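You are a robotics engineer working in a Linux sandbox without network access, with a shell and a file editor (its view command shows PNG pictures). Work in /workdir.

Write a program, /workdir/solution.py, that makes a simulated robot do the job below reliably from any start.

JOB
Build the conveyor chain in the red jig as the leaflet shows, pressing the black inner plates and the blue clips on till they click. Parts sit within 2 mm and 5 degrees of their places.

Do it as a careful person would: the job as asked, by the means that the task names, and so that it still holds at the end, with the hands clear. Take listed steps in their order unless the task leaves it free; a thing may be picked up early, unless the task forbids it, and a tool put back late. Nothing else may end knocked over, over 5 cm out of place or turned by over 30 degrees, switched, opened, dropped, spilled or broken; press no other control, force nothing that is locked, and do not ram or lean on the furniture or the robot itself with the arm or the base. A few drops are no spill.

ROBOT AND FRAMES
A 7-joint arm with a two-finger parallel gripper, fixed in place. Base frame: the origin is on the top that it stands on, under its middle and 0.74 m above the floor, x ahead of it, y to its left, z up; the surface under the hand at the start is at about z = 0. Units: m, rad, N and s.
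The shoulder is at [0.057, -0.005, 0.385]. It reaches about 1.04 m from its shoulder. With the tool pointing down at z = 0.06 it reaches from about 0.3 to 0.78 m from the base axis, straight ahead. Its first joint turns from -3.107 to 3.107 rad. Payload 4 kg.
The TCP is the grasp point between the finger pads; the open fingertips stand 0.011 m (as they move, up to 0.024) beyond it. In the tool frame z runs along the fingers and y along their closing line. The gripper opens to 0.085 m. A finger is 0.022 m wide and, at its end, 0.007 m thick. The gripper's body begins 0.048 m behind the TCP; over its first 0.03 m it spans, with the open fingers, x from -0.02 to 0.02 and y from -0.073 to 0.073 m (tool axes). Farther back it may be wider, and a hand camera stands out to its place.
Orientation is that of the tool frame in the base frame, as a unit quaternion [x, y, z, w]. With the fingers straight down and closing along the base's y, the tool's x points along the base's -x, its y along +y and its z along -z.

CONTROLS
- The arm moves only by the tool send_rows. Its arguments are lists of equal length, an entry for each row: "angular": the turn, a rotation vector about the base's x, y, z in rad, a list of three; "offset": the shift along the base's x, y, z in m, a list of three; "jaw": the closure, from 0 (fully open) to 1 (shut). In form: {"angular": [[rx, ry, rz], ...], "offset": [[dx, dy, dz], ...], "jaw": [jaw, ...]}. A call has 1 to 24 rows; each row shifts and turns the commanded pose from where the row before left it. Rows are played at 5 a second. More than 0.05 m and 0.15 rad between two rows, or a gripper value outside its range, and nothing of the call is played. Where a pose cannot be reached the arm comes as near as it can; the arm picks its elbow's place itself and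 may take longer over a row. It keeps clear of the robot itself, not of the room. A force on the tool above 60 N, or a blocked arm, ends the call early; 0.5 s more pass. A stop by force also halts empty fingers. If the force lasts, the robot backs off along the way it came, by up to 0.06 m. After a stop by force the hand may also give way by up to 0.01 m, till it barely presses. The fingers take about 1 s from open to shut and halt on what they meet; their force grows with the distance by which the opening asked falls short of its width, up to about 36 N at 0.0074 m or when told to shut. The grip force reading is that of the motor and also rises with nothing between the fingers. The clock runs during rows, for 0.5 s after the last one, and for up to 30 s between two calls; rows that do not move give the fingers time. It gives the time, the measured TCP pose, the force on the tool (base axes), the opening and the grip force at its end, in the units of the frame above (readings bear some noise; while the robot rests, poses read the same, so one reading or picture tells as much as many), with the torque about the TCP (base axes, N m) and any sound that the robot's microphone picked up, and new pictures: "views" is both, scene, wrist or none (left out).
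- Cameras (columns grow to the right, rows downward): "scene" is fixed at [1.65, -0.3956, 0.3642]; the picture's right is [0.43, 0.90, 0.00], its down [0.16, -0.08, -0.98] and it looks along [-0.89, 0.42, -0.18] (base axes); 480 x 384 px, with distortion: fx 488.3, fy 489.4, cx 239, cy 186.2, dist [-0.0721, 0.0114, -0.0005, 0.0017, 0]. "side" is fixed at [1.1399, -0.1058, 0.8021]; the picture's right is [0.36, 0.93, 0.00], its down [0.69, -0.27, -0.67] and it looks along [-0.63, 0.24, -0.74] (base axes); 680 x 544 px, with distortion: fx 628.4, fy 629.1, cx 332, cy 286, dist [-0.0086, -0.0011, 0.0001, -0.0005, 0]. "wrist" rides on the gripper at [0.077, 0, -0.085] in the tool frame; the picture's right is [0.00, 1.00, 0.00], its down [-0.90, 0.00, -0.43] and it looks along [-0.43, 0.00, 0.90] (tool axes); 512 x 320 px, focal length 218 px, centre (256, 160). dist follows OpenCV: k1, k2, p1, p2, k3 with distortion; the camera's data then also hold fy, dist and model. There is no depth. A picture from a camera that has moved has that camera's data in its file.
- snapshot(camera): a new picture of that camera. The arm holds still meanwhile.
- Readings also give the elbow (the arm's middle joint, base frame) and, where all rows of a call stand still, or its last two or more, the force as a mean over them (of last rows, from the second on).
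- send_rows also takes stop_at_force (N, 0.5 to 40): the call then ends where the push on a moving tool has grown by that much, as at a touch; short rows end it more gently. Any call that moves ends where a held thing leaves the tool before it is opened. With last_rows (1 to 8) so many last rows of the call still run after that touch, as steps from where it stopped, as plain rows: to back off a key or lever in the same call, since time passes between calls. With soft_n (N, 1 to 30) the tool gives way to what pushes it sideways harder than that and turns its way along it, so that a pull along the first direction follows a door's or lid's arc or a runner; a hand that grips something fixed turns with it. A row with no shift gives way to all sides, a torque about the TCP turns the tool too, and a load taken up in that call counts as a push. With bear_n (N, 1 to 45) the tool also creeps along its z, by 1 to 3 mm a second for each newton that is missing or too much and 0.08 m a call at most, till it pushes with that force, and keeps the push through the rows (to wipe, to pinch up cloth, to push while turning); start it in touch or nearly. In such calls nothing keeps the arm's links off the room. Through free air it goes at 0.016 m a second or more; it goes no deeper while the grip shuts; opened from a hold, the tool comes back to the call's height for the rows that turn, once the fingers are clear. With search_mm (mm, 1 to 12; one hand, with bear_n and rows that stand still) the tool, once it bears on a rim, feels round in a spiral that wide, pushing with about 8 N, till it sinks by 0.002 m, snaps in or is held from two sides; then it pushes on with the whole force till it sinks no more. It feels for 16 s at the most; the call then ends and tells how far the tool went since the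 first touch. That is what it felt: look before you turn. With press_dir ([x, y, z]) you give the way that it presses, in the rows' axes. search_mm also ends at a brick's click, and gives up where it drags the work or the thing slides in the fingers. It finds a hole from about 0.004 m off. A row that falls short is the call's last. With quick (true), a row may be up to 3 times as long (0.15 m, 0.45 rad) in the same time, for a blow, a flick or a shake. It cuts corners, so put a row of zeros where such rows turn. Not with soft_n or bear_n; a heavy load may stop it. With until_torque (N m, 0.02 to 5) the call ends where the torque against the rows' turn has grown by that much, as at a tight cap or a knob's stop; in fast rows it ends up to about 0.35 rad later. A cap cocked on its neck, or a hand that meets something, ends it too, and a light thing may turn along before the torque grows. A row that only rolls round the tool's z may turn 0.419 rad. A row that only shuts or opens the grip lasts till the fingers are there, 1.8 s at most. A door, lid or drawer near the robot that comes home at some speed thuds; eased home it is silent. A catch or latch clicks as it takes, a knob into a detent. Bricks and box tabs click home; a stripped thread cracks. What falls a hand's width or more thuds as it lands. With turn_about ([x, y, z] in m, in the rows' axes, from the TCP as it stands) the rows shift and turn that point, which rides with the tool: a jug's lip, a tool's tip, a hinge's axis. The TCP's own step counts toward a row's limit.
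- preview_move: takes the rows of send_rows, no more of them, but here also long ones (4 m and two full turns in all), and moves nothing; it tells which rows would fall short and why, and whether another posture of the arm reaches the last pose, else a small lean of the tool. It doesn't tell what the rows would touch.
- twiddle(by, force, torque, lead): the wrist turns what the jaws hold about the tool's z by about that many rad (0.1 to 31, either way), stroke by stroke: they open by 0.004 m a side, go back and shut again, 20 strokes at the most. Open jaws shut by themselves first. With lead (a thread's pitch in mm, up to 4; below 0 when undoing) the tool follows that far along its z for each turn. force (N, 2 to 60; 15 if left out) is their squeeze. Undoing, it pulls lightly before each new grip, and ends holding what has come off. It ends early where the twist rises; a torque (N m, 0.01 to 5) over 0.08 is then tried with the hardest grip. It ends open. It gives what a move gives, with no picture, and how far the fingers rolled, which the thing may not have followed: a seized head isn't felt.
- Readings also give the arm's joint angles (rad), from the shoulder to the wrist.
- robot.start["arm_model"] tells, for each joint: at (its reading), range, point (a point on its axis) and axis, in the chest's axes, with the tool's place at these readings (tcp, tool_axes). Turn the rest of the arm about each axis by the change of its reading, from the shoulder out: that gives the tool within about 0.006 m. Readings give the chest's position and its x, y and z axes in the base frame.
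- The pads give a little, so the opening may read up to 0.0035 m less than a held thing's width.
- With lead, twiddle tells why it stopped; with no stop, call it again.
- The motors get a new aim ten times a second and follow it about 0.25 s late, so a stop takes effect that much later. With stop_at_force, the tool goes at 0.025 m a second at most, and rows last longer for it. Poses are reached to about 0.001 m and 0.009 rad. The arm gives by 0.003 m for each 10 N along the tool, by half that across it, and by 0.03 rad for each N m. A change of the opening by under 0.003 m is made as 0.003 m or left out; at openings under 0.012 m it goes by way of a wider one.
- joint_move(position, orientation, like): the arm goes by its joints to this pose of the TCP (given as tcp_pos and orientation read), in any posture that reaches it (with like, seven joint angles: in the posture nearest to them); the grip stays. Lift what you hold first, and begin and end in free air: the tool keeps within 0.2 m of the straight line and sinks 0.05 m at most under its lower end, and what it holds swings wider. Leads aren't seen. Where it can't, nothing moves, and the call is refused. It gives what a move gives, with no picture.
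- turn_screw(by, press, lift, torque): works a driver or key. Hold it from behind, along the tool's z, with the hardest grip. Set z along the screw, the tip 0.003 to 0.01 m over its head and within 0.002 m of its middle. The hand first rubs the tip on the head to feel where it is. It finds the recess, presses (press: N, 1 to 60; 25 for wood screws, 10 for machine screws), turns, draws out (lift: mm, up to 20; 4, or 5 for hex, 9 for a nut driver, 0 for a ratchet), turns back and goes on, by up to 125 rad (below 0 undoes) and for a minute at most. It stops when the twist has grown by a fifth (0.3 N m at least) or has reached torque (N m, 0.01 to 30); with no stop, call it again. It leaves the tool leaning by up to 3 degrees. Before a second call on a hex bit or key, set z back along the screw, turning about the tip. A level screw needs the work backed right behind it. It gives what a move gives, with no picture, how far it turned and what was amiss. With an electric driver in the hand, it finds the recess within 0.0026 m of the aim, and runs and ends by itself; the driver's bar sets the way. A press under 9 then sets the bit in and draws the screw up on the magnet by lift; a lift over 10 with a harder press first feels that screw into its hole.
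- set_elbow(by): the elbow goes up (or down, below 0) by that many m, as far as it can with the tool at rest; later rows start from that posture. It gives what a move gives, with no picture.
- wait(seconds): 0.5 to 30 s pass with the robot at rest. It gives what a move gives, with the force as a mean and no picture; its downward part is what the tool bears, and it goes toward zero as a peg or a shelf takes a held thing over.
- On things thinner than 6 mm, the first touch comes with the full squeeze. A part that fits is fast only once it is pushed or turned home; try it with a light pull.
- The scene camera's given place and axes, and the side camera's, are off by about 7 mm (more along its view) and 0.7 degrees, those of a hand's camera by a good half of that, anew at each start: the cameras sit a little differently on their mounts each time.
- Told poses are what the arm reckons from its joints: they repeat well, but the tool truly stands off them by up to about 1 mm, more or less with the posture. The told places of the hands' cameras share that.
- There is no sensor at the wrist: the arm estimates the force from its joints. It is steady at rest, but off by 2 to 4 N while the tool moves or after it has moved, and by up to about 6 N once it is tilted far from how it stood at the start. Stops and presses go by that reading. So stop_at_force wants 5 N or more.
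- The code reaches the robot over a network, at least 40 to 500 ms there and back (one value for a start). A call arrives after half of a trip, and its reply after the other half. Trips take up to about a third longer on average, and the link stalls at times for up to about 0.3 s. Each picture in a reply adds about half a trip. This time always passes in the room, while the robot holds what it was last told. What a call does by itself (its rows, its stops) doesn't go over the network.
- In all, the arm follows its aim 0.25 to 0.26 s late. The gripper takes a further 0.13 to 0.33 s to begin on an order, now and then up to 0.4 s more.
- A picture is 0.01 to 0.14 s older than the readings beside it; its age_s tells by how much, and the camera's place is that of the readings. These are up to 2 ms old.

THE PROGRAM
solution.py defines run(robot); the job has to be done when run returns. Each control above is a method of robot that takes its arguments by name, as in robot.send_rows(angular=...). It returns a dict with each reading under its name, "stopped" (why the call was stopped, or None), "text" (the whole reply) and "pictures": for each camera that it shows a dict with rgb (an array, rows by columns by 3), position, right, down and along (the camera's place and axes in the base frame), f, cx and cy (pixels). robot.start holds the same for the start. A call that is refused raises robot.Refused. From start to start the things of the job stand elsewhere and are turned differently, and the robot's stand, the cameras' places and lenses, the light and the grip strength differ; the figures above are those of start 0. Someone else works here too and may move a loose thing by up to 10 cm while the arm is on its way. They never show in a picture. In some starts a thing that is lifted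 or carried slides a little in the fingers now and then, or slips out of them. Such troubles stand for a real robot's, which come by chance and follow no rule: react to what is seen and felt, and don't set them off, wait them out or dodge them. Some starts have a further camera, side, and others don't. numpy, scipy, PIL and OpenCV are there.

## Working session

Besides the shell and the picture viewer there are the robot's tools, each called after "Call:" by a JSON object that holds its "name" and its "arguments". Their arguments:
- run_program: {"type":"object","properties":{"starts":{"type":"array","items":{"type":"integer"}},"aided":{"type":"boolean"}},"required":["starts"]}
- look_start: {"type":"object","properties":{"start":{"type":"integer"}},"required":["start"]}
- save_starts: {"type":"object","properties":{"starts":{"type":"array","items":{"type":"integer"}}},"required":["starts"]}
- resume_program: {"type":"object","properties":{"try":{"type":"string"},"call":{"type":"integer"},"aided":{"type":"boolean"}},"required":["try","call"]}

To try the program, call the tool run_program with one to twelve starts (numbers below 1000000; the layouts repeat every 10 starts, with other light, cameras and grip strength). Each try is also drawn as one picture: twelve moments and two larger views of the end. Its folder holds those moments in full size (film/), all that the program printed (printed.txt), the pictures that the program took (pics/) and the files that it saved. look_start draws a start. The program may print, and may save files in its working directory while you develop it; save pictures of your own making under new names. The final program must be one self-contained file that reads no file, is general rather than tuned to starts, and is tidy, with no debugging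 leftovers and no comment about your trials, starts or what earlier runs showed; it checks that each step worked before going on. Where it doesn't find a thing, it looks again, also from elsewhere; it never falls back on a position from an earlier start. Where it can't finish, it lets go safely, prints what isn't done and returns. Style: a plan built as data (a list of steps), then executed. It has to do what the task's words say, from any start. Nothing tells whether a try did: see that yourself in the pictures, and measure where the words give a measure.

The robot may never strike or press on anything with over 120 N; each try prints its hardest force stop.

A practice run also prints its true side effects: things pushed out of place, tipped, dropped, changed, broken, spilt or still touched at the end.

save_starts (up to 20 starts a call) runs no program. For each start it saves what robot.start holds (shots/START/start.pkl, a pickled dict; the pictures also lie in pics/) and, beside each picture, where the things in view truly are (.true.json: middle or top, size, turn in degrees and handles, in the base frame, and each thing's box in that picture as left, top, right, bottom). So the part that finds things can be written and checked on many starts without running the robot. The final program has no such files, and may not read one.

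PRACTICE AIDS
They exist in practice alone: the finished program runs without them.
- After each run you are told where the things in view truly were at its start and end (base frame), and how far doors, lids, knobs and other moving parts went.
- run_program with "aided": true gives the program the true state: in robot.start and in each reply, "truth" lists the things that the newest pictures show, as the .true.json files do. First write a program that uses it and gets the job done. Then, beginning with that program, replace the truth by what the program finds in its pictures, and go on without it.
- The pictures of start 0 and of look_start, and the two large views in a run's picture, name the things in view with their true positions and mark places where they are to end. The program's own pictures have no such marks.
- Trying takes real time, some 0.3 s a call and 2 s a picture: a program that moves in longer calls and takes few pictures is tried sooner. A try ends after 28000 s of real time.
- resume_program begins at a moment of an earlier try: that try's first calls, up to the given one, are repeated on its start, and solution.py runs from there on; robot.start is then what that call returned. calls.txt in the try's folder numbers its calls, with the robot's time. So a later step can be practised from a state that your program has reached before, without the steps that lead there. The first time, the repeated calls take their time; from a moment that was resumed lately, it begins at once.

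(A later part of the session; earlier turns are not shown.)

View /workdir/tmp/a.png

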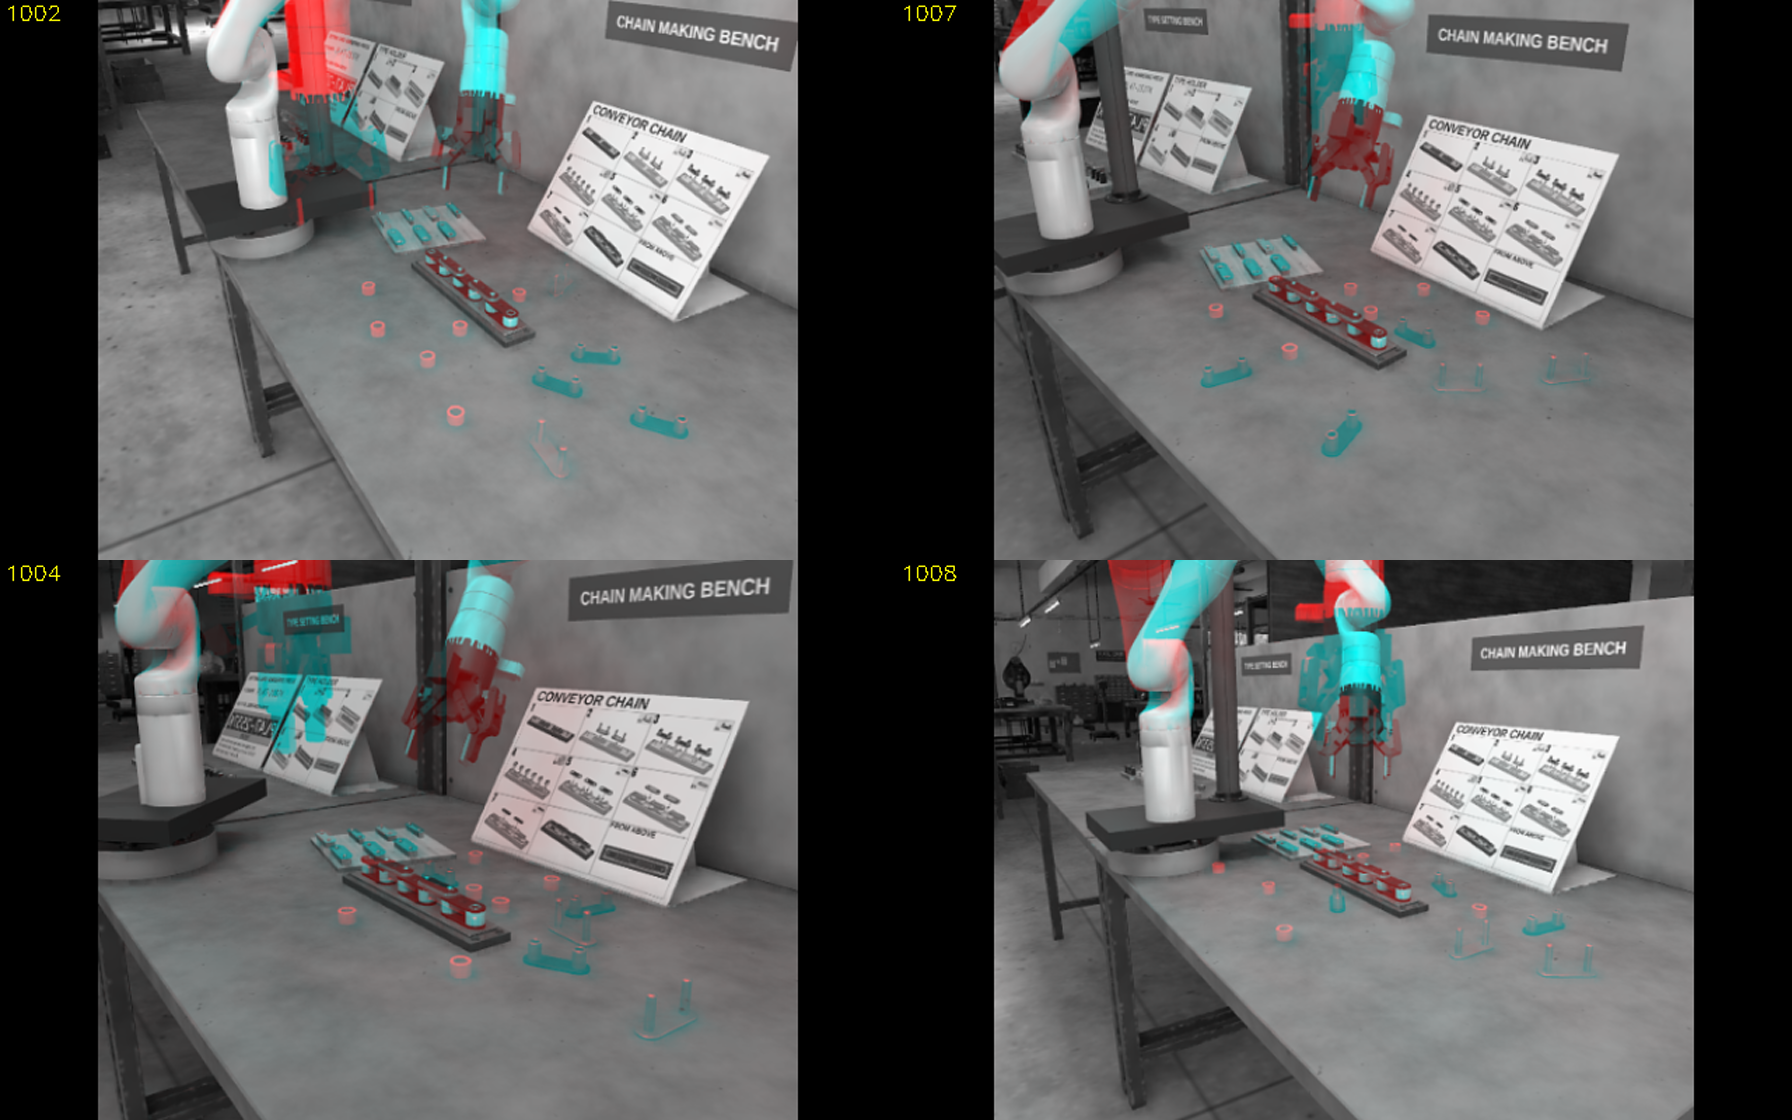

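Call:
{"name": "run_program", "arguments": {"starts": [2010,2021,2032,2043,2054,2065,2076,2087,2098,2109,2113,2128], "aided": false}}

```text
start 2010: the program ran to its end; ended at 809 s after 354 calls; force stops 0; side effects: none; picture: runs/042_start2010/film.png
truly, at the start (base frame, m): pin link middle [0.414, 0.047, 0.02], turned 176.0 degrees; outer plate middle [0.166, 0.126, 0.02], turned -1.0 degrees; pin link middle [0.715, 0.018, 0.02], turned -107.0 degrees; outer plate middle [0.169, 0.236, 0.02], turned -1.0 degrees; bush link middle [0.747, 0.313, 0.012], turned 0.0 degrees; bush link middle [0.787, 0.109, 0.012], turned 100.0 degrees; bush link middle [0.886, 0.21, 0.012], turned 41.0 degrees; nylon roller middle [0.395, 0.27, 0.008], turned -117.0 degrees; nylon roller middle [0.346, 0.341, 0.008], turned -15.0 degrees; nylon roller middle [0.642, 0.228, 0.008], turned -166.0 degrees; nylon roller middle [0.723, 0.249, 0.008], turned -95.0 degrees; nylon roller middle [0.549, 0.299, 0.008], turned 109.0 degrees; nylon roller middle [0.589, 0.372, 0.008], turned -138.0 degrees; push-on clip middle [0.168, 0.181, 0.019], turned -1.0 degrees; push-on clip middle [0.17, 0.291, 0.019], turned -1.0 degrees; inner plate middle [0.272, 0.124, 0.02], turned -1.0 degrees
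truly, at the end (base frame, m): pin link middle [0.45, 0.185, 0.032], turned 0.0 degrees; outer plate middle [0.55, 0.185, 0.043], turned 180.0 degrees; pin link middle [0.55, 0.185, 0.032], turned 0.0 degrees; outer plate middle [0.45, 0.185, 0.043], turned 0.0 degrees; bush link middle [0.5, 0.185, 0.028], turned -180.0 degrees; bush link middle [0.4, 0.185, 0.028], turned 180.0 degrees; bush link middle [0.6, 0.185, 0.028], turned -180.0 degrees; nylon roller middle [0.375, 0.185, 0.028], turned 69.0 degrees; nylon roller middle [0.475, 0.185, 0.028], turned -68.0 degrees; nylon roller middle [0.625, 0.185, 0.028], turned -140.0 degrees; nylon roller middle [0.575, 0.185, 0.028], turned -126.0 degrees; nylon roller middle [0.425, 0.185, 0.028], turned 60.0 degrees; nylon roller middle [0.525, 0.185, 0.028], turned 178.0 degrees; push-on clip middle [0.55, 0.185, 0.047], turned -180.0 degrees; push-on clip middle [0.45, 0.185, 0.047], turned 0.0 degrees; inner plate middle [0.6, 0.185, 0.039], turned 0.0 degrees
fit the inner plate at +100 mm, attempt 1: the inner plate does not go down onto its seat

start 2021: the program ran to its end; ended at 684 s after 317 calls; force stops 0; side effects: none; picture: runs/042_start2021/film.png
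truly, at the start (base frame, m): pin link middle [0.127, -0.264, 0.02], turned -176.0 degrees; outer plate middle [0.842, -0.129, 0.02], turned -174.0 degrees; pin link middle [0.417, -0.313, 0.02], turned -168.0 degrees; outer plate middle [0.853, -0.238, 0.02], turned -174.0 degrees; bush link middle [0.2, -0.247, 0.012], turned -82.0 degrees; bush link middle [0.479, -0.077, 0.012], turned 81.0 degrees; bush link middle [0.265, -0.245, 0.012], turned 123.0 degrees; nylon roller middle [0.627, -0.052, 0.008], turned 38.0 degrees; nylon roller middle [0.242, -0.161, 0.008], turned 127.0 degrees; nylon roller middle [0.567, -0.342, 0.008], turned 33.0 degrees; nylon roller middle [0.386, -0.076, 0.008], turned 100.0 degrees; nylon roller middle [0.352, 0.017, 0.008], turned 55.0 degrees; nylon roller middle [0.577, -0.093, 0.008], turned -155.0 degrees; push-on clip middle [0.847, -0.183, 0.019], turned -174.0 degrees; push-on clip middle [0.858, -0.293, 0.019], turned -174.0 degrees; inner plate middle [0.736, -0.139, 0.02], turned -174.0 degrees
truly, at the end (base frame, m): pin link middle [0.55, -0.186, 0.032], turned 0.0 degrees; outer plate middle [0.45, -0.185, 0.043], turned -180.0 degrees; pin link middle [0.45, -0.185, 0.032], turned 0.0 degrees; outer plate middle [0.55, -0.185, 0.043], turned -180.0 degrees; bush link middle [0.6, -0.185, 0.028], turned 0.0 degrees; bush link middle [0.4, -0.185, 0.028], turned 0.0 degrees; bush link middle [0.5, -0.186, 0.028], turned -180.0 degrees; nylon roller middle [0.526, -0.185, 0.028], turned -41.0 degrees; nylon roller middle [0.625, -0.185, 0.028], turned 120.0 degrees; nylon roller middle [0.475, -0.185, 0.028], turned 125.0 degrees; nylon roller middle [0.375, -0.186, 0.028], turned 16.0 degrees; nylon roller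 middle [0.575, -0.186, 0.028], turned 31.0 degrees; nylon roller middle [0.425, -0.186, 0.028], turned -164.0 degrees; push-on clip middle [0.45, -0.185, 0.047], turned -180.0 degrees; push-on clip middle [0.55, -0.186, 0.047], turned 180.0 degrees; inner plate middle [0.5, -0.186, 0.039], turned 180.0 degrees

start 2032: the program ran to its end; ended at 1130 s after 446 calls; force stops 0; side effects: none; picture: runs/042_start2032/film.png
truly, at the start (base frame, m): pin link middle [0.818, 0.119, 0.02], turned 171.0 degrees; outer plate middle [0.088, 0.246, 0.02], turned -11.0 degrees; pin link middle [0.503, 0.402, 0.02], turned 117.0 degrees; outer plate middle [0.109, 0.354, 0.02], turned -11.0 degrees; bush link middle [0.852, 0.275, 0.012], turned -147.0 degrees; bush link middle [0.718, 0.215, 0.012], turned 29.0 degrees; bush link middle [0.698, 0.307, 0.012], turned 51.0 degrees; nylon roller middle [0.531, 0.169, 0.008], turned 13.0 degrees; nylon roller middle [0.339, 0.096, 0.008], turned 134.0 degrees; nylon roller middle [0.496, 0.313, 0.008], turned -98.0 degrees; nylon roller middle [0.576, 0.084, 0.008], turned 100.0 degrees; nylon roller middle [0.466, 0.055, 0.008], turned 55.0 degrees; nylon roller middle [0.703, 0.055, 0.008], turned 96.0 degrees; push-on clip middle [0.098, 0.3, 0.019], turned -11.0 degrees; push-on clip middle [0.119, 0.408, 0.019], turned -11.0 degrees; inner plate middle [0.192, 0.226, 0.02], turned -11.0 degrees
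truly, at the end (base frame, m): pin link middle [0.5, 0.235, 0.032], turned -180.0 degrees; outer plate middle [0.5, 0.235, 0.043], turned -180.0 degrees; pin link middle [0.4, 0.235, 0.032], turned 0.0 degrees; outer plate middle [0.4, 0.235, 0.043], turned 0.0 degrees; bush link middle [0.55, 0.235, 0.028], turned 180.0 degrees; bush link middle [0.35, 0.235, 0.028], turned -180.0 degrees; bush link middle [0.45, 0.235, 0.028], turned 0.0 degrees; nylon roller middle [0.425, 0.235, 0.028], turned 112.0 degrees; nylon roller middle [0.325, 0.236, 0.028], turned -157.0 degrees; nylon roller middle [0.375, 0.235, 0.028], turned 169.0 degrees; nylon roller middle [0.526, 0.236, 0.028], turned 110.0 degrees; nylon roller middle [0.475, 0.235, 0.028], turned 58.0 degrees; nylon roller middle [0.575, 0.235, 0.028], turned 104.0 degrees; push-on clip middle [0.5, 0.235, 0.047], turned 0.0 degrees; push-on clip middle [0.4, 0.235, 0.047], turned 0.0 degrees; inner plate middle [0.55, 0.235, 0.039], turned 0.0 degrees
fit the bush link at -100 mm, attempt 1: stopped in row 23: the held thing left the tool; the commanded pose is now the measured one
fit the inner plate at +0 mm, attempt 1: stopped in row 8: the held thing left the tool; the commanded pose is now the measured one
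fit the outer plate at +50 mm, attempt 1: the outer plate is not where it was seen

start 2043: the program ran to its end; ended at 1051 s after 434 calls; force stops 0; side effects: none; picture: runs/042_start2043/film.png
truly, at the start (base frame, m): pin link middle [0.59, 0.324, 0.02], turned -102.0 degrees; outer plate middle [0.025, 0.25, 0.02], turned -13.0 degrees; pin link middle [0.675, 0.146, 0.02], turned -94.0 degrees; outer plate middle [0.05, 0.357, 0.02], turned -13.0 degrees; bush link middle [0.747, 0.046, 0.012], turned -28.0 degrees; bush link middle [0.413, 0.355, 0.012], turned -149.0 degrees; bush link middle [0.751, 0.137, 0.012], turned 144.0 degrees; nylon roller middle [0.324, 0.304, 0.008], turned -5.0 degrees; nylon roller middle [0.434, 0.289, 0.008], turned -68.0 degrees; nylon roller middle [0.258, 0.039, 0.008], turned -105.0 degrees; nylon roller middle [0.504, 0.304, 0.008], turned -144.0 degrees; nylon roller middle [0.698, 0.264, 0.008], turned -26.0 degrees; nylon roller middle [0.794, 0.255, 0.008], turned -5.0 degrees; push-on clip middle [0.038, 0.303, 0.019], turned -13.0 degrees; push-on clip middle [0.063, 0.41, 0.019], turned -13.0 degrees; inner plate middle [0.128, 0.225, 0.02], turned -13.0 degrees
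truly, at the end (base frame, m): pin link middle [0.35, 0.235, 0.032], turned 180.0 degrees; outer plate middle [0.451, 0.235, 0.043], turned 180.0 degrees; pin link middle [0.45, 0.235, 0.032], turned 0.0 degrees; outer plate middle [0.35, 0.235, 0.043], turned 0.0 degrees; bush link middle [0.5, 0.235, 0.028], turned 0.0 degrees; bush link middle [0.3, 0.235, 0.028], turned 0.0 degrees; bush link middle [0.4, 0.235, 0.028], turned -180.0 degrees; nylon roller middle [0.275, 0.235, 0.028], turned -152.0 degrees; nylon roller middle [0.375, 0.235, 0.028], turned -42.0 degrees; nylon roller middle [0.525, 0.235, 0.028], turned -66.0 degrees; nylon roller middle [0.325, 0.235, 0.028], turned -148.0 degrees; nylon roller middle [0.425, 0.235, 0.028], turned -37.0 degrees; nylon roller middle [0.475, 0.235, 0.028], turned -40.0 degrees; push-on clip middle [0.45, 0.235, 0.047], turned 0.0 degrees; push-on clip middle [0.35, 0.235, 0.047], turned 0.0 degrees; inner plate middle [0.5, 0.235, 0.039], turned 180.0 degrees
fit the pin link at -50 mm, attempt 1: stopped in row 8: the held thing left the tool; the commanded pose is now the measured one
fit the outer plate at +50 mm, attempt 1: the arm fell short of its aim

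start 2054: the program ran to its end; ended at 763 s after 349 calls; force stops 0; side effects: none; picture: runs/042_start2054/film.png
truly, at the start (base frame, m): pin link middle [0.771, -0.415, 0.02], turned -135.0 degrees; outer plate middle [0.266, 0.121, 0.02], turned -58.0 degrees; pin link middle [0.686, -0.215, 0.02], turned 130.0 degrees; outer plate middle [0.359, 0.179, 0.02], turned -58.0 degrees; bush link middle [0.494, -0.032, 0.012], turned 137.0 degrees; bush link middle [0.669, -0.301, 0.012], turned -17.0 degrees; bush link middle [0.711, -0.13, 0.012], turned 34.0 degrees; nylon roller middle [0.535, 0.07, 0.008], turned 152.0 degrees; nylon roller middle [0.659, -0.043, 0.008], turned -45.0 degrees; nylon roller middle [0.595, -0.145, 0.008], turned -54.0 degrees; nylon roller middle [0.407, -0.211, 0.008], turned -142.0 degrees; nylon roller middle [0.57, -0.337, 0.008], turned 8.0 degrees; nylon roller middle [0.553, -0.098, 0.008], turned -48.0 degrees; push-on clip middle [0.313, 0.15, 0.019], turned -58.0 degrees; push-on clip middle [0.406, 0.208, 0.019], turned -58.0 degrees; inner plate middle [0.322, 0.031, 0.02], turned -58.0 degrees
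truly, at the end (base frame, m): pin link middle [0.52, -0.187, 0.032], turned 135.0 degrees; outer plate middle [0.52, -0.187, 0.043], turned 135.0 degrees; pin link middle [0.449, -0.117, 0.032], turned -45.0 degrees; outer plate middle [0.449, -0.117, 0.043], turned -45.0 degrees; bush link middle [0.414, -0.081, 0.028], turned 135.0 degrees; bush link middle [0.555, -0.223, 0.028], turned -45.0 degrees; bush link middle [0.485, -0.152, 0.028], turned -45.0 degrees; nylon roller middle [0.573, -0.24, 0.028], turned 95.0 degrees; nylon roller middle [0.538, -0.205, 0.028], turned -135.0 degrees; nylon roller middle [0.467, -0.135, 0.028], turned 157.0 degrees; nylon roller middle [0.396, -0.063, 0.028], turned 17.0 degrees; nylon roller middle [0.502, -0.17, 0.028], turned 71.0 degrees; nylon roller middle [0.432, -0.099, 0.028], turned -178.0 degrees; push-on clip middle [0.52, -0.187, 0.047], turned -45.0 degrees; push-on clip middle [0.449, -0.117, 0.047], turned -45.0 degrees; inner plate middle [0.555, -0.223, 0.039], turned -45.0 degrees
fit the roller at -25 mm, attempt 1: stopped in row 9: the held thing left the tool; the commanded pose is now the measured one

start 2065: the program ran to its end; ended at 924 s after 417 calls; force stops 0; side effects: none; picture: runs/042_start2065/film.png
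truly, at the start (base frame, m): pin link middle [0.709, -0.294, 0.02], turned -67.0 degrees; outer plate middle [0.263, 0.11, 0.02], turned -45.0 degrees; pin link middle [0.644, -0.503, 0.02], turned -112.0 degrees; outer plate middle [0.34, 0.188, 0.02], turned -45.0 degrees; bush link middle [0.803, -0.193, 0.012], turned -75.0 degrees; bush link middle [0.393, -0.23, 0.012], turned -116.0 degrees; bush link middle [0.62, -0.342, 0.012], turned -91.0 degrees; nylon roller middle [0.455, 0.307, 0.008], turned -85.0 degrees; nylon roller middle [0.625, -0.159, 0.008], turned -62.0 degrees; nylon roller middle [0.447, 0.031, 0.008], turned -104.0 degrees; nylon roller middle [0.332, -0.196, 0.008], turned 44.0 degrees; nylon roller middle [0.505, -0.018, 0.008], turned -82.0 degrees; nylon roller middle [0.522, -0.094, 0.008], turned -111.0 degrees; push-on clip middle [0.302, 0.149, 0.019], turned -45.0 degrees; push-on clip middle [0.379, 0.227, 0.019], turned -45.0 degrees; inner plate middle [0.338, 0.036, 0.02], turned -45.0 degrees
truly, at the end (base frame, m): pin link middle [0.449, -0.117, 0.032], turned 135.0 degrees; outer plate middle [0.52, -0.187, 0.043], turned 135.0 degrees; pin link middle [0.52, -0.187, 0.032], turned 135.0 degrees; outer plate middle [0.449, -0.117, 0.043], turned -45.0 degrees; bush link middle [0.555, -0.223, 0.028], turned 135.0 degrees; bush link middle [0.414, -0.081, 0.028], turned -45.0 degrees; bush link middle [0.485, -0.152, 0.028], turned -45.0 degrees; nylon roller middle [0.573, -0.241, 0.028], turned 3.0 degrees; nylon roller middle [0.503, -0.17, 0.028], turned -102.0 degrees; nylon roller middle [0.397, -0.064, 0.028], turned -161.0 degrees; nylon roller middle [0.538, -0.205, 0.028], turned 134.0 degrees; nylon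 roller middle [0.467, -0.134, 0.028], turned -133.0 degrees; nylon roller middle [0.432, -0.099, 0.028], turned -107.0 degrees; push-on clip middle [0.52, -0.187, 0.047], turned -45.0 degrees; push-on clip middle [0.449, -0.117, 0.047], turned -45.0 degrees; inner plate middle [0.414, -0.081, 0.039], turned -45.0 degrees
fit the pin link at -50 mm, attempt 1: stopped in row 7: the held thing left the tool; the commanded pose is now the measured one
fit the pin link at +50 mm, attempt 1: the pin link does not go down onto its seat
fit the pin link at +50 mm, attempt 2: the pin link is not seen in its place
fit the roller at +125 mm, attempt 1: stopped in row 5: the held thing left the tool; the commanded pose is now the measured one

start 2076: the program ran to its end; ended at 844 s after 387 calls; force stops 0; side effects: none; picture: runs/042_start2076/film.png
truly, at the start (base frame, m): pin link middle [0.765, 0.096, 0.02], turned -52.0 degrees; outer plate middle [0.172, 0.202, 0.02], turned 11.0 degrees; pin link middle [0.83, 0.222, 0.02], turned -5.0 degrees; outer plate middle [0.152, 0.31, 0.02], turned 11.0 degrees; bush link middle [0.76, 0.43, 0.012], turned -88.0 degrees; bush link middle [0.503, 0.334, 0.012], turned -170.0 degrees; bush link middle [0.623, 0.061, 0.012], turned 84.0 degrees; nylon roller middle [0.494, 0.068, 0.008], turned -113.0 degrees; nylon roller middle [0.71, 0.178, 0.008], turned 58.0 degrees; nylon roller middle [0.379, 0.337, 0.008], turned -149.0 degrees; nylon roller middle [0.416, 0.08, 0.008], turned -8.0 degrees; nylon roller middle [0.546, 0.268, 0.008], turned 0.0 degrees; nylon roller middle [0.619, 0.373, 0.008], turned 117.0 degrees; push-on clip middle [0.162, 0.256, 0.019], turned 11.0 degrees; push-on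 clip middle [0.141, 0.364, 0.019], turned 11.0 degrees; inner plate middle [0.277, 0.222, 0.02], turned 11.0 degrees
truly, at the end (base frame, m): pin link middle [0.45, 0.185, 0.032], turned 0.0 degrees; outer plate middle [0.551, 0.185, 0.043], turned 0.0 degrees; pin link middle [0.55, 0.185, 0.032], turned 0.0 degrees; outer plate middle [0.451, 0.185, 0.043], turned 0.0 degrees; bush link middle [0.6, 0.185, 0.028], turned 180.0 degrees; bush link middle [0.4, 0.185, 0.028], turned -180.0 degrees; bush link middle [0.5, 0.185, 0.028], turned -180.0 degrees; nylon roller middle [0.425, 0.185, 0.028], turned -111.0 degrees; nylon roller middle [0.525, 0.185, 0.028], turned 65.0 degrees; nylon roller middle [0.625, 0.185, 0.028], turned 150.0 degrees; nylon roller middle [0.375, 0.185, 0.028], turned 128.0 degrees; nylon roller middle [0.475, 0.184, 0.028], turned -92.0 degrees; nylon roller middle [0.575, 0.185, 0.028], turned 12.0 degrees; push-on clip middle [0.55, 0.185, 0.047], turned 0.0 degrees; push-on clip middle [0.45, 0.185, 0.047], turned 0.0 degrees; inner plate middle [0.4, 0.185, 0.039], turned -180.0 degrees
fit the pin link at +50 mm, attempt 1: stopped in row 18: the held thing left the tool; the commanded pose is now the measured one
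fit the roller at +25 mm, attempt 1: stopped in row 8: the held thing left the tool; the commanded pose is now the measured one

start 2087: the program ran to its end; ended at 748 s after 347 calls; force stops 0; side effects: none; picture: runs/042_start2087/film.png
truly, at the start (base frame, m): pin link middle [0.759, 0.258, 0.02], turned 46.0 degrees; outer plate middle [0.148, 0.244, 0.02], turned -19.0 degrees; pin link middle [0.847, 0.387, 0.02], turned 58.0 degrees; outer plate middle [0.184, 0.348, 0.02], turned -19.0 degrees; bush link middle [0.628, 0.313, 0.012], turned -176.0 degrees; bush link middle [0.729, 0.067, 0.012], turned -72.0 degrees; bush link middle [0.524, 0.035, 0.012], turned -103.0 degrees; nylon roller middle [0.445, 0.348, 0.008], turned 123.0 degrees; nylon roller middle [0.533, 0.444, 0.008], turned 51.0 degrees; nylon roller middle [0.533, 0.311, 0.008], turned -139.0 degrees; nylon roller middle [0.355, 0.125, 0.008], turned 12.0 degrees; nylon roller middle [0.668, 0.435, 0.008], turned -20.0 degrees; nylon roller middle [0.539, 0.136, 0.008], turned 120.0 degrees; push-on clip middle [0.166, 0.296, 0.019], turned -19.0 degrees; push-on clip middle [0.203, 0.4, 0.019], turned -19.0 degrees; inner plate middle [0.248, 0.209, 0.02], turned -19.0 degrees
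truly, at the end (base frame, m): pin link middle [0.45, 0.235, 0.032], turned 0.0 degrees; outer plate middle [0.55, 0.235, 0.043], turned 180.0 degrees; pin link middle [0.55, 0.235, 0.032], turned 180.0 degrees; outer plate middle [0.45, 0.235, 0.043], turned 0.0 degrees; bush link middle [0.4, 0.235, 0.028], turned 0.0 degrees; bush link middle [0.6, 0.235, 0.028], turned 0.0 degrees; bush link middle [0.5, 0.235, 0.028], turned 0.0 degrees; nylon roller middle [0.425, 0.236, 0.028], turned 5.0 degrees; nylon roller middle [0.575, 0.236, 0.028], turned -33.0 degrees; nylon roller middle [0.475, 0.236, 0.028], turned -166.0 degrees; nylon roller middle [0.375, 0.235, 0.028], turned 18.0 degrees; nylon roller middle [0.625, 0.235, 0.028], turned -67.0 degrees; nylon roller middle [0.525, 0.236, 0.028], turned -174.0 degrees; push-on clip middle [0.55, 0.235, 0.047], turned 0.0 degrees; push-on clip middle [0.45, 0.235, 0.047], turned 0.0 degrees; inner plate middle [0.4, 0.235, 0.039], turned 0.0 degrees

start 2098: the program ran to its end; ended at 975 s after 442 calls; force stops 0; side effects: none; picture: runs/042_start2098/film.png
truly, at the start (base frame, m): pin link middle [0.763, 0.265, 0.02], turned 55.0 degrees; outer plate middle [-0.004, 0.234, 0.02], turned -2.0 degrees; pin link middle [0.649, 0.213, 0.02], turned 89.0 degrees; outer plate middle [-0.001, 0.344, 0.02], turned -2.0 degrees; bush link middle [0.4, 0.159, 0.012], turned -32.0 degrees; bush link middle [0.657, 0.357, 0.012], turned -98.0 degrees; bush link middle [0.447, 0.353, 0.012], turned 160.0 degrees; nylon roller middle [0.204, 0.438, 0.008], turned 52.0 degrees; nylon roller middle [0.234, 0.331, 0.008], turned -52.0 degrees; nylon roller middle [0.287, 0.092, 0.008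], turned -83.0 degrees; nylon roller middle [0.13, 0.064, 0.008], turned -101.0 degrees; nylon roller middle [0.565, 0.315, 0.008], turned -62.0 degrees; nylon roller middle [0.471, 0.023, 0.008], turned -165.0 degrees; push-on clip middle [-0.003, 0.289, 0.019], turned -2.0 degrees; push-on clip middle [0.001, 0.399, 0.019], turned -2.0 degrees; inner plate middle [0.101, 0.23, 0.02], turned -2.0 degrees
truly, at the end (base frame, m): pin link middle [0.4, 0.235, 0.032], turned 0.0 degrees; outer plate middle [0.4, 0.235, 0.043], turned -180.0 degrees; pin link middle [0.3, 0.235, 0.032], turned -180.0 degrees; outer plate middle [0.3, 0.235, 0.043], turned 0.0 degrees; bush link middle [0.25, 0.235, 0.028], turned 0.0 degrees; bush link middle [0.45, 0.235, 0.028], turned -180.0 degrees; bush link middle [0.35, 0.235, 0.028], turned 1.0 degrees; nylon roller middle [0.325, 0.234, 0.028], turned -30.0 degrees; nylon roller middle [0.225, 0.235, 0.028], turned -86.0 degrees; nylon roller middle [0.275, 0.235, 0.028], turned -49.0 degrees; nylon roller middle [0.475, 0.235, 0.028], turned 135.0 degrees; nylon roller middle [0.375, 0.235, 0.028], turned -87.0 degrees; nylon roller middle [0.425, 0.235, 0.028], turned -94.0 degrees; push-on clip middle [0.4, 0.235, 0.047], turned 0.0 degrees; push-on clip middle [0.3, 0.235, 0.047], turned 0.0 degrees; inner plate middle [0.45, 0.235, 0.039], turned 0.0 degrees
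fit the inner plate at +100 mm, attempt 1: the arm fell short of its aim

start 2109: the program ran to its end; ended at 785 s after 342 calls; force stops 0; side effects: none; picture: runs/042_start2109/film.png
truly, at the start (base frame, m): pin link middle [0.8, 0.035, 0.02], turned 112.0 degrees; outer plate middle [0.171, 0.226, 0.02], turned 8.0 degrees; pin link middle [0.713, 0.174, 0.02], turned 40.0 degrees; outer plate middle [0.156, 0.335, 0.02], turned 8.0 degrees; bush link middle [0.481, 0.066, 0.012], turned 164.0 degrees; bush link middle [0.588, 0.364, 0.012], turned -170.0 degrees; bush link middle [0.765, 0.271, 0.012], turned 117.0 degrees; nylon roller middle [0.561, 0.166, 0.008], turned -32.0 degrees; nylon roller middle [0.408, 0.076, 0.008], turned -154.0 degrees; nylon roller middle [0.502, 0.158, 0.008], turned 149.0 degrees; nylon roller middle [0.84, 0.18, 0.008], turned -143.0 degrees; nylon roller middle [0.447, 0.122, 0.008], turned 61.0 degrees; nylon roller middle [0.614, 0.436, 0.008], turned 78.0 degrees; push-on clip middle [0.163, 0.28, 0.019], turned 8.0 degrees; push-on clip middle [0.148, 0.389, 0.019], turned 8.0 degrees; inner plate middle [0.276, 0.24, 0.02], turned 8.0 degrees
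truly, at the end (base frame, m): pin link middle [0.55, 0.235, 0.032], turned 180.0 degrees; outer plate middle [0.55, 0.235, 0.043], turned 0.0 degrees; pin link middle [0.45, 0.235, 0.032], turned -180.0 degrees; outer plate middle [0.451, 0.235, 0.043], turned 0.0 degrees; bush link middle [0.4, 0.235, 0.028], turned -180.0 degrees; bush link middle [0.501, 0.235, 0.028], turned 0.0 degrees; bush link middle [0.6, 0.235, 0.028], turned 0.0 degrees; nylon roller middle [0.476, 0.235, 0.028], turned -33.0 degrees; nylon roller middle [0.526, 0.235, 0.028], turned -152.0 degrees; nylon roller middle [0.425, 0.235, 0.028], turned 151.0 degrees; nylon roller middle [0.625, 0.235, 0.028], turned -107.0 degrees; nylon roller middle [0.376, 0.235, 0.028], turned 120.0 degrees; nylon roller middle [0.575, 0.235, 0.028], turned 4.0 degrees; push-on clip middle [0.55, 0.235, 0.047], turned 0.0 degrees; push-on clip middle [0.45, 0.235, 0.047], turned 0.0 degrees; inner plate middle [0.4, 0.235, 0.039], turned 0.0 degrees

start 2113: the program ran to its end; ended at 798 s after 368 calls; force stops 0; side effects: none; picture: runs/042_start2113/film.png
truly, at the start (base frame, m): pin link middle [0.59, 0.324, 0.02], turned -102.0 degrees; outer plate middle [0.025, 0.25, 0.02], turned -13.0 degrees; pin link middle [0.675, 0.146, 0.02], turned -94.0 degrees; outer plate middle [0.05, 0.357, 0.02], turned -13.0 degrees; bush link middle [0.747, 0.046, 0.012], turned -28.0 degrees; bush link middle [0.413, 0.355, 0.012], turned -149.0 degrees; bush link middle [0.751, 0.137, 0.012], turned 144.0 degrees; nylon roller middle [0.324, 0.304, 0.008], turned -5.0 degrees; nylon roller middle [0.434, 0.289, 0.008], turned -68.0 degrees; nylon roller middle [0.258,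 0.039, 0.008], turned -105.0 degrees; nylon roller middle [0.504, 0.304, 0.008], turned -144.0 degrees; nylon roller middle [0.698, 0.264, 0.008], turned -26.0 degrees; nylon roller middle [0.794, 0.255, 0.008], turned -5.0 degrees; push-on clip middle [0.038, 0.303, 0.019], turned -13.0 degrees; push-on clip middle [0.063, 0.41, 0.019], turned -13.0 degrees; inner plate middle [0.128, 0.225, 0.02], turned -13.0 degrees
truly, at the end (base frame, m): pin link middle [0.35, 0.235, 0.032], turned 180.0 degrees; outer plate middle [0.45, 0.235, 0.043], turned 180.0 degrees; pin link middle [0.45, 0.235, 0.032], turned 0.0 degrees; outer plate middle [0.35, 0.235, 0.043], turned 0.0 degrees; bush link middle [0.5, 0.235, 0.028], turned 0.0 degrees; bush link middle [0.3, 0.235, 0.028], turned 0.0 degrees; bush link middle [0.4, 0.235, 0.028], turned 180.0 degrees; nylon roller middle [0.275, 0.235, 0.028], turned -146.0 degrees; nylon roller middle [0.375, 0.235, 0.028], turned -43.0 degrees; nylon roller middle [0.525, 0.235, 0.028], turned -73.0 degrees; nylon roller middle [0.325, 0.236, 0.028], turned -144.0 degrees; nylon roller middle [0.425, 0.235, 0.028], turned -41.0 degrees; nylon roller middle [0.475, 0.235, 0.028], turned -40.0 degrees; push-on clip middle [0.45, 0.235, 0.047], turned 0.0 degrees; push-on clip middle [0.35, 0.235, 0.047], turned 0.0 degrees; inner plate middle [0.5, 0.235, 0.039], turned -180.0 degrees

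start 2128: the program ran to its end; ended at 889 s after 455 calls; force stops 0; side effects: none; picture: runs/042_start2128/film.png
truly, at the start (base frame, m): pin link middle [0.763, 0.265, 0.02], turned 55.0 degrees; outer plate middle [-0.004, 0.234, 0.02], turned -2.0 degrees; pin link middle [0.649, 0.213, 0.02], turned 89.0 degrees; outer plate middle [-0.001, 0.344, 0.02], turned -2.0 degrees; bush link middle [0.4, 0.159, 0.012], turned -32.0 degrees; bush link middle [0.657, 0.357, 0.012], turned -98.0 degrees; bush link middle [0.447, 0.353, 0.012], turned 160.0 degrees; nylon roller middle [0.204, 0.438, 0.008], turned 52.0 degrees; nylon roller middle [0.234, 0.331, 0.008], turned -52.0 degrees; nylon roller middle [0.287, 0.092, 0.008], turned -83.0 degrees; nylon roller middle [0.13, 0.064, 0.008], turned -101.0 degrees; nylon roller middle [0.565, 0.315, 0.008], turned -62.0 degrees; nylon roller middle [0.471, 0.023, 0.008], turned -165.0 degrees; push-on clip middle [-0.003, 0.289, 0.019], turned -2.0 degrees; push-on clip middle [0.001, 0.399, 0.019], turned -2.0 degrees; inner plate middle [0.101, 0.23, 0.02], turned -2.0 degrees
truly, at the end (base frame, m): pin link middle [0.4, 0.235, 0.032], turned 0.0 degrees; outer plate middle [0.4, 0.235, 0.043], turned 180.0 degrees; pin link middle [0.3, 0.235, 0.032], turned -180.0 degrees; outer plate middle [0.3, 0.235, 0.043], turned 0.0 degrees; bush link middle [0.35, 0.235, 0.028], turned 0.0 degrees; bush link middle [0.45, 0.235, 0.028], turned 180.0 degrees; bush link middle [0.25, 0.235, 0.028], turned -180.0 degrees; nylon roller middle [0.325, 0.235, 0.028], turned -32.0 degrees; nylon roller middle [0.225, 0.235, 0.028], turned -74.0 degrees; nylon roller middle [0.275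, 0.235, 0.028], turned -44.0 degrees; nylon roller middle [0.475, 0.236, 0.028], turned 150.0 degrees; nylon roller middle [0.375, 0.235, 0.028], turned -79.0 degrees; nylon roller middle [0.425, 0.235, 0.028], turned -102.0 degrees; push-on clip middle [0.4, 0.235, 0.047], turned 0.0 degrees; push-on clip middle [0.3, 0.235, 0.047], turned 0.0 degrees; inner plate middle [0.45, 0.235, 0.039], turned -180.0 degrees
```

```bash
cd /workdir && md5sum solution.py tmp/final_v1.py && ls -d runs/042_* && OMP_NUM_THREADS=1 python tmp/endchk.py runs/042_*
```

```text
fc9289938eab932d347fa229d33550bc  solution.py
fc9289938eab932d347fa229d33550bc  tmp/final_v1.py
runs/042_start2010
runs/042_start2021
runs/042_start2032
runs/042_start2043
runs/042_start2054
runs/042_start2065
runs/042_start2076
runs/042_start2087
runs/042_start2098
runs/042_start2109
runs/042_start2113
runs/042_start2128
042_start2010 i(0.4,-0.1,z37.0,0.1°,0.62) i(-0.0,-0.0,z37.0,-0.0°,0.45) i(0.4,-0.2,z37.2,0.7°,0.70) c(0.0,-0.0,z46.1,0.1°,0.67) c(0.4,-0.1,z46.1,-0.1°,0.74) board 0mm -0.1° 0.84 321
042_start2021 i(0.7,-0.1,z37.7,0.1°,0.73) i(-0.0,-0.0,z37.4,-0.1°,0.39) i(0.3,-0.1,z37.1,0.2°,0.67) c(0.3,-0.3,z46.2,0.1°,0.76) c(0.4,-0.2,z46.0,0.1°,0.73) board 2mm 0.1° 0.93 331
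042_start2032 i(0.3,0.2,z37.6,0.2°,0.65) i(-0.0,0.5,z37.2,0.2°,0.50) i(0.5,0.4,z37.7,-0.2°,0.69) c(0.5,0.3,z46.2,0.2°,0.77) c(0.4,0.4,z46.5,0.2°,0.79) board 0mm -0.0° 0.89 469
042_start2043 i(0.0,0.8,z37.6,0.5°,0.72) i(0.0,0.1,z36.9,-0.0°,0.51) i(0.2,0.2,z37.5,-0.3°,0.67) c(0.1,0.1,z45.9,-0.3°,0.78) c(0.2,0.2,z46.4,-0.1°,0.80) board 23mm 0.1° 0.80 488
042_start2054 i(0.9,0.4,z38.3,0.4°,0.63) i(0.0,-0.2,z37.3,0.1°,0.47) i(0.2,-0.1,z37.7,-0.4°,0.70) c(0.5,-0.0,z46.5,0.0°,0.76) c(0.5,0.1,z46.3,0.1°,0.75) board 16mm 0.0° 0.93 395
042_start2065 i(-0.2,0.0,z37.5,0.6°,0.69) i(-0.0,0.4,z36.9,0.0°,0.48) i(0.2,0.1,z37.6,0.3°,0.73) c(0.0,0.3,z46.3,-0.1°,0.85) c(0.1,0.3,z46.3,-0.0°,0.82) board 0mm -0.0° 0.91 438
042_start2076 i(0.4,0.2,z37.9,1.1°,0.74) i(0.0,0.0,z37.4,-0.0°,0.44) i(0.4,0.2,z37.5,-0.1°,0.73) c(0.3,-0.0,z46.4,0.1°,0.76) c(0.2,0.1,z46.6,-0.0°,0.77) board 4mm -0.2° 0.46 377
042_start2087 i(0.4,0.6,z37.9,1.0°,0.72) i(-0.0,0.4,z37.1,0.1°,0.50) i(0.8,0.4,z37.4,-0.4°,0.68) c(0.5,0.3,z46.1,0.1°,0.73) c(0.6,0.3,z46.1,0.1°,0.80) board 13mm -0.0° 0.69 394
042_start2098 i(0.6,0.8,z38.2,1.1°,0.67) i(-0.0,-0.1,z37.5,-0.1°,0.42) i(0.5,0.2,z37.9,0.4°,0.62) c(0.7,0.2,z46.9,0.4°,0.74) c(0.5,0.5,z46.6,0.0°,0.68) board 23mm -0.3° 0.66 494
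042_start2109 i(-0.1,0.0,z36.9,0.7°,0.73) i(-0.0,0.3,z37.0,0.0°,0.45) i(0.4,0.4,z37.7,-0.9°,0.62) c(0.1,0.2,z46.0,0.1°,0.77) c(0.1,0.2,z46.3,0.1°,0.81) board 3mm 1.6° 0.38 328
042_start2113 i(-0.2,0.3,z37.2,0.8°,0.69) i(0.0,0.2,z37.2,-0.2°,0.51) i(0.3,0.2,z37.8,-0.2°,0.68) c(0.3,0.2,z46.0,-0.1°,0.71) c(0.4,-0.1,z46.4,0.1°,0.79) board 22mm -0.1° 0.77 416
042_start2128 i(-0.0,0.2,z38.0,1.3°,0.67) i(0.0,0.3,z37.6,-0.2°,0.48) i(0.2,0.3,z38.0,0.2°,0.67) c(-0.0,0.1,z46.6,0.4°,0.74) c(0.4,0.3,z46.5,0.0°,0.79) board 4mm 0.0° 0.85 505
```

View /workdir/tmp/a.png

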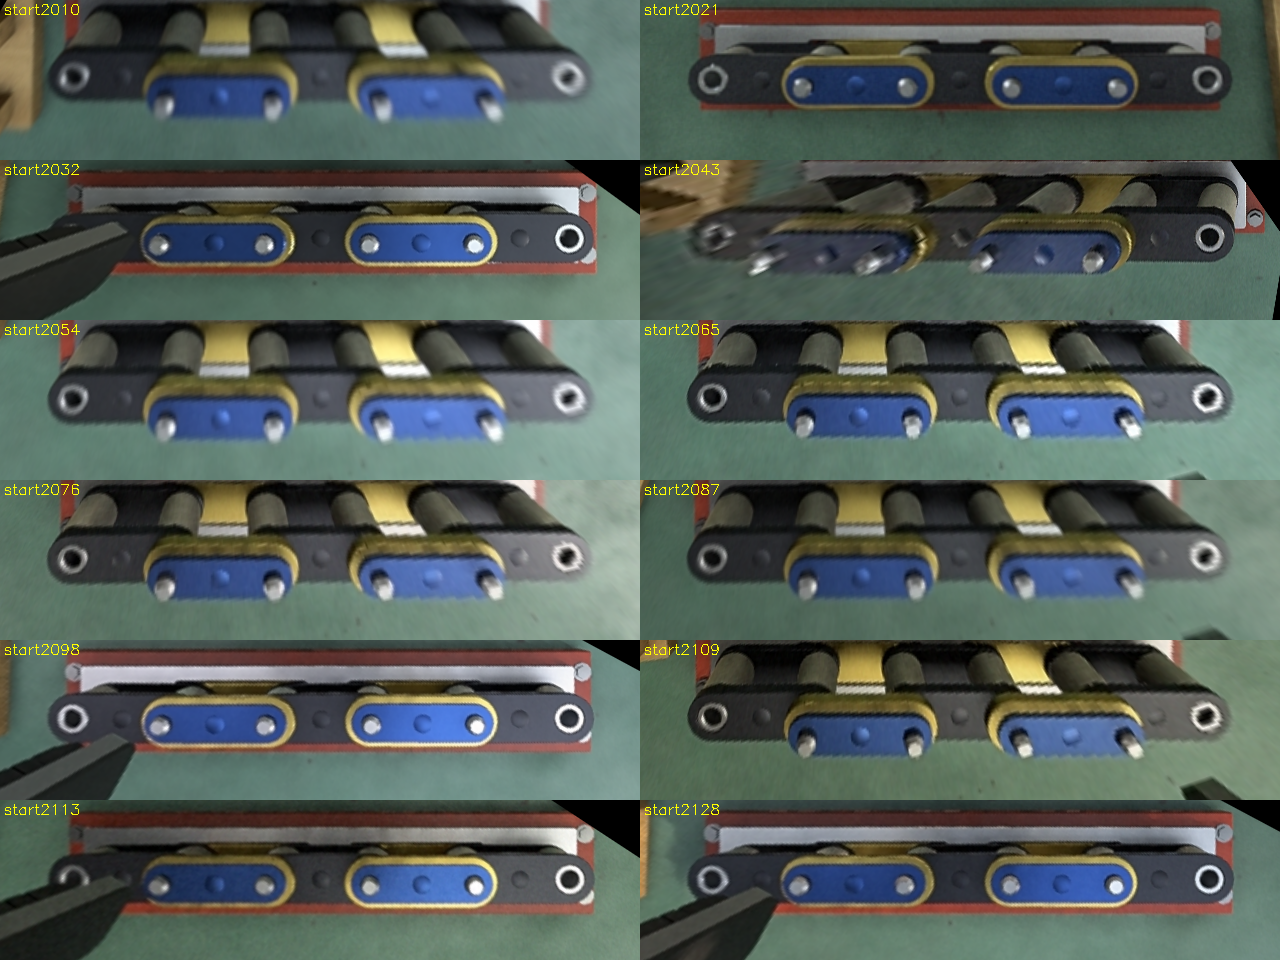

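```bash
cd /workdir && cat tmp/endchk.py && ls runs/042_start2043 runs/042_start2043/film && tail -40 runs/042_start2043/printed.txt
```

```text
"usage: endchk.py DIRS : measures inner plates, clips (last 4 pictures) and the board (first vs last pictures) of an unlogged run"
import sys,json;sys.path.insert(0,'/workdir')
from dev import *
CAM=shift(*LENS);CAM[:3,:3]=Rotation.from_matrix(np.array([[0,1,0],[-.9,0,-.43],[-.43,0,.9]]).T).as_matrix()
ims=[]
for d in sys.argv[1:]:
    F=sorted(glob.glob(d+'/pics/*_wrist.png'));g=[None]
    def view(f,mount=np.eye(4)):
        p=json.load(open(f[:-3]+'json'));p['rgb']=cv2.imread(f)[...,::-1].copy();v=View(p,camera_pose(p)@inv(CAM),OPEN,g[0]);v.rgb=p['rgb'];v.pose=v.told@mount;v.screen(STAND)
        if g[0] is None: g[0]=v.green
        return v
    V=[view(f) for f in F[:16]];low=[i for i,v in enumerate(V) if v.eye[2]<.25][:7]
    jig=next(j for j in map(find_jig,V[low[0]-3:]) if j is not None);jig=jig@turn('z',np.pi*(np.cos(yaw_of(jig)-bearing(jig))<0))
    jig,mount,share=calibrate([V[i] for i in low],jig);E=[view(f,mount) for f in F[-4:]];out=[]
    for K,xs in((INNER_PLATE,(-.1,0,.1)),(CLIP,(-.05,.05))):
        for x in xs:
            seat=jig@shift(x,0,K.seat-.0008);ed=K.edges
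            if K is INNER_PLATE:
                X=ed[:,0]+x;ed=ed[np.abs(np.abs(X)-.05)>.04]
                for v in E: v.screen(STAND+[Part(OUTER_PLATE,jig@shift(a,0,.041)).box for a in(-.05,.05)])
            else:
                for v in E: v.screen(STAND)
            p,s=fit_edges(E,ed,seat,(.002,.002,.002,0,0,.03));o=offset(inv(jig@shift(x))@p)
            out.append('%s(%.1f,%.1f,z%.1f,%.1f°,%.2f)'%(K.name[0],*o[:3]*1e3,np.degrees(o[5]),s))
    S=V[:low[0]]
    for v in S: v.pose=v.told@mount
    b0=find_board(S);b1=None
    for f in F[::-1][:14]:
        v=view(f,mount)
        if v.sees(carry(b0,BOARD_EDGES[:,:3])).mean()>.55:
            b1=fit_edges([v],BOARD_EDGES,b0,(.01,.01,0,0,0,.08),(12,8,5,3,2,1.5));break
    print(d[5:],' '.join(out),'board',b1 and '%.0fmm %.1f° %.2f %s'%(apart(b0,b1[0])*1e3,np.degrees(wrap(yaw_of(b0)-yaw_of(b1[0]),np.pi/2)),b1[1],f[-13:-10]),flush=True)
    v=max(E,key=lambda v:v.sees(carry(jig,patch(np.linspace(-.15,.15,15),(-.02,.02),.04))).mean()+v.eye[2]*0+(-np.abs(place_of(inv(jig)@v.pose)[0])))
    x,y=grid(np.linspace(-.16,.16,640),np.linspace(.04,-.04,160));im=sample(v.rgb.astype(np.float32),v.pixels(carry(inv(v.pose)@jig,np.c_[x,y,0*x+.042]))).reshape(640,160,3).transpose(1,0,2)
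    ims.append(label(np.ascontiguousarray(im[...,::-1].astype(np.uint8)),d[-9:]))
mont(ims,'tmp/a.png',2,1)
runs/042_start2043:
calls.txt
film
film.png
pics
printed.txt
solution.py

runs/042_start2043/film:
00_0s.png
01_40s.png
02_76s.png
03_109s.png
04_164s.png
05_232s.png
06_372s.png
07_517s.png
08_681s.png
09_796s.png
10_930s.png
11_1051s.png
fit the pin link at -50 mm, attempt 1: stopped in row 8: the held thing left the tool; the commanded pose is now the measured one
fit the outer plate at +50 mm, attempt 1: the arm fell short of its aim
```

```bash
cd /workdir && python - <<'E'
import cv2,glob,numpy as np
rows=[]
for s in (2043,2054,2087,2098,2113):
    F=sorted(glob.glob(f'runs/042_start{s}/film/*.png'))
    a,b=cv2.imread(F[0]),cv2.imread(F[-1]);print(s,a.shape,b.shape,F[-1])
    m=cv2.addWeighted(a,.5,b,.5,0)
    r=np.hstack([a,b,m]);cv2.putText(r,str(s),(5,20),0,.7,(0,255,255),2)
    r=cv2.resize(r,(1500,int(r.shape[0]*1500/r.shape[1])),interpolation=cv2.INTER_AREA)
    rows.append(r)
cv2.imwrite('tmp/b.png',np.vstack(rows))
E
```

```text
2043 (400, 640, 3) (400, 640, 3) runs/042_start2043/film/11_1051s.png
2054 (400, 640, 3) (400, 640, 3) runs/042_start2054/film/11_763s.png
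2087 (400, 640, 3) (400, 640, 3) runs/042_start2087/film/11_748s.png
2098 (400, 640, 3) (400, 640, 3) runs/042_start2098/film/11_975s.png
2113 (400, 640, 3) (400, 640, 3) runs/042_start2113/film/11_798s.png
```

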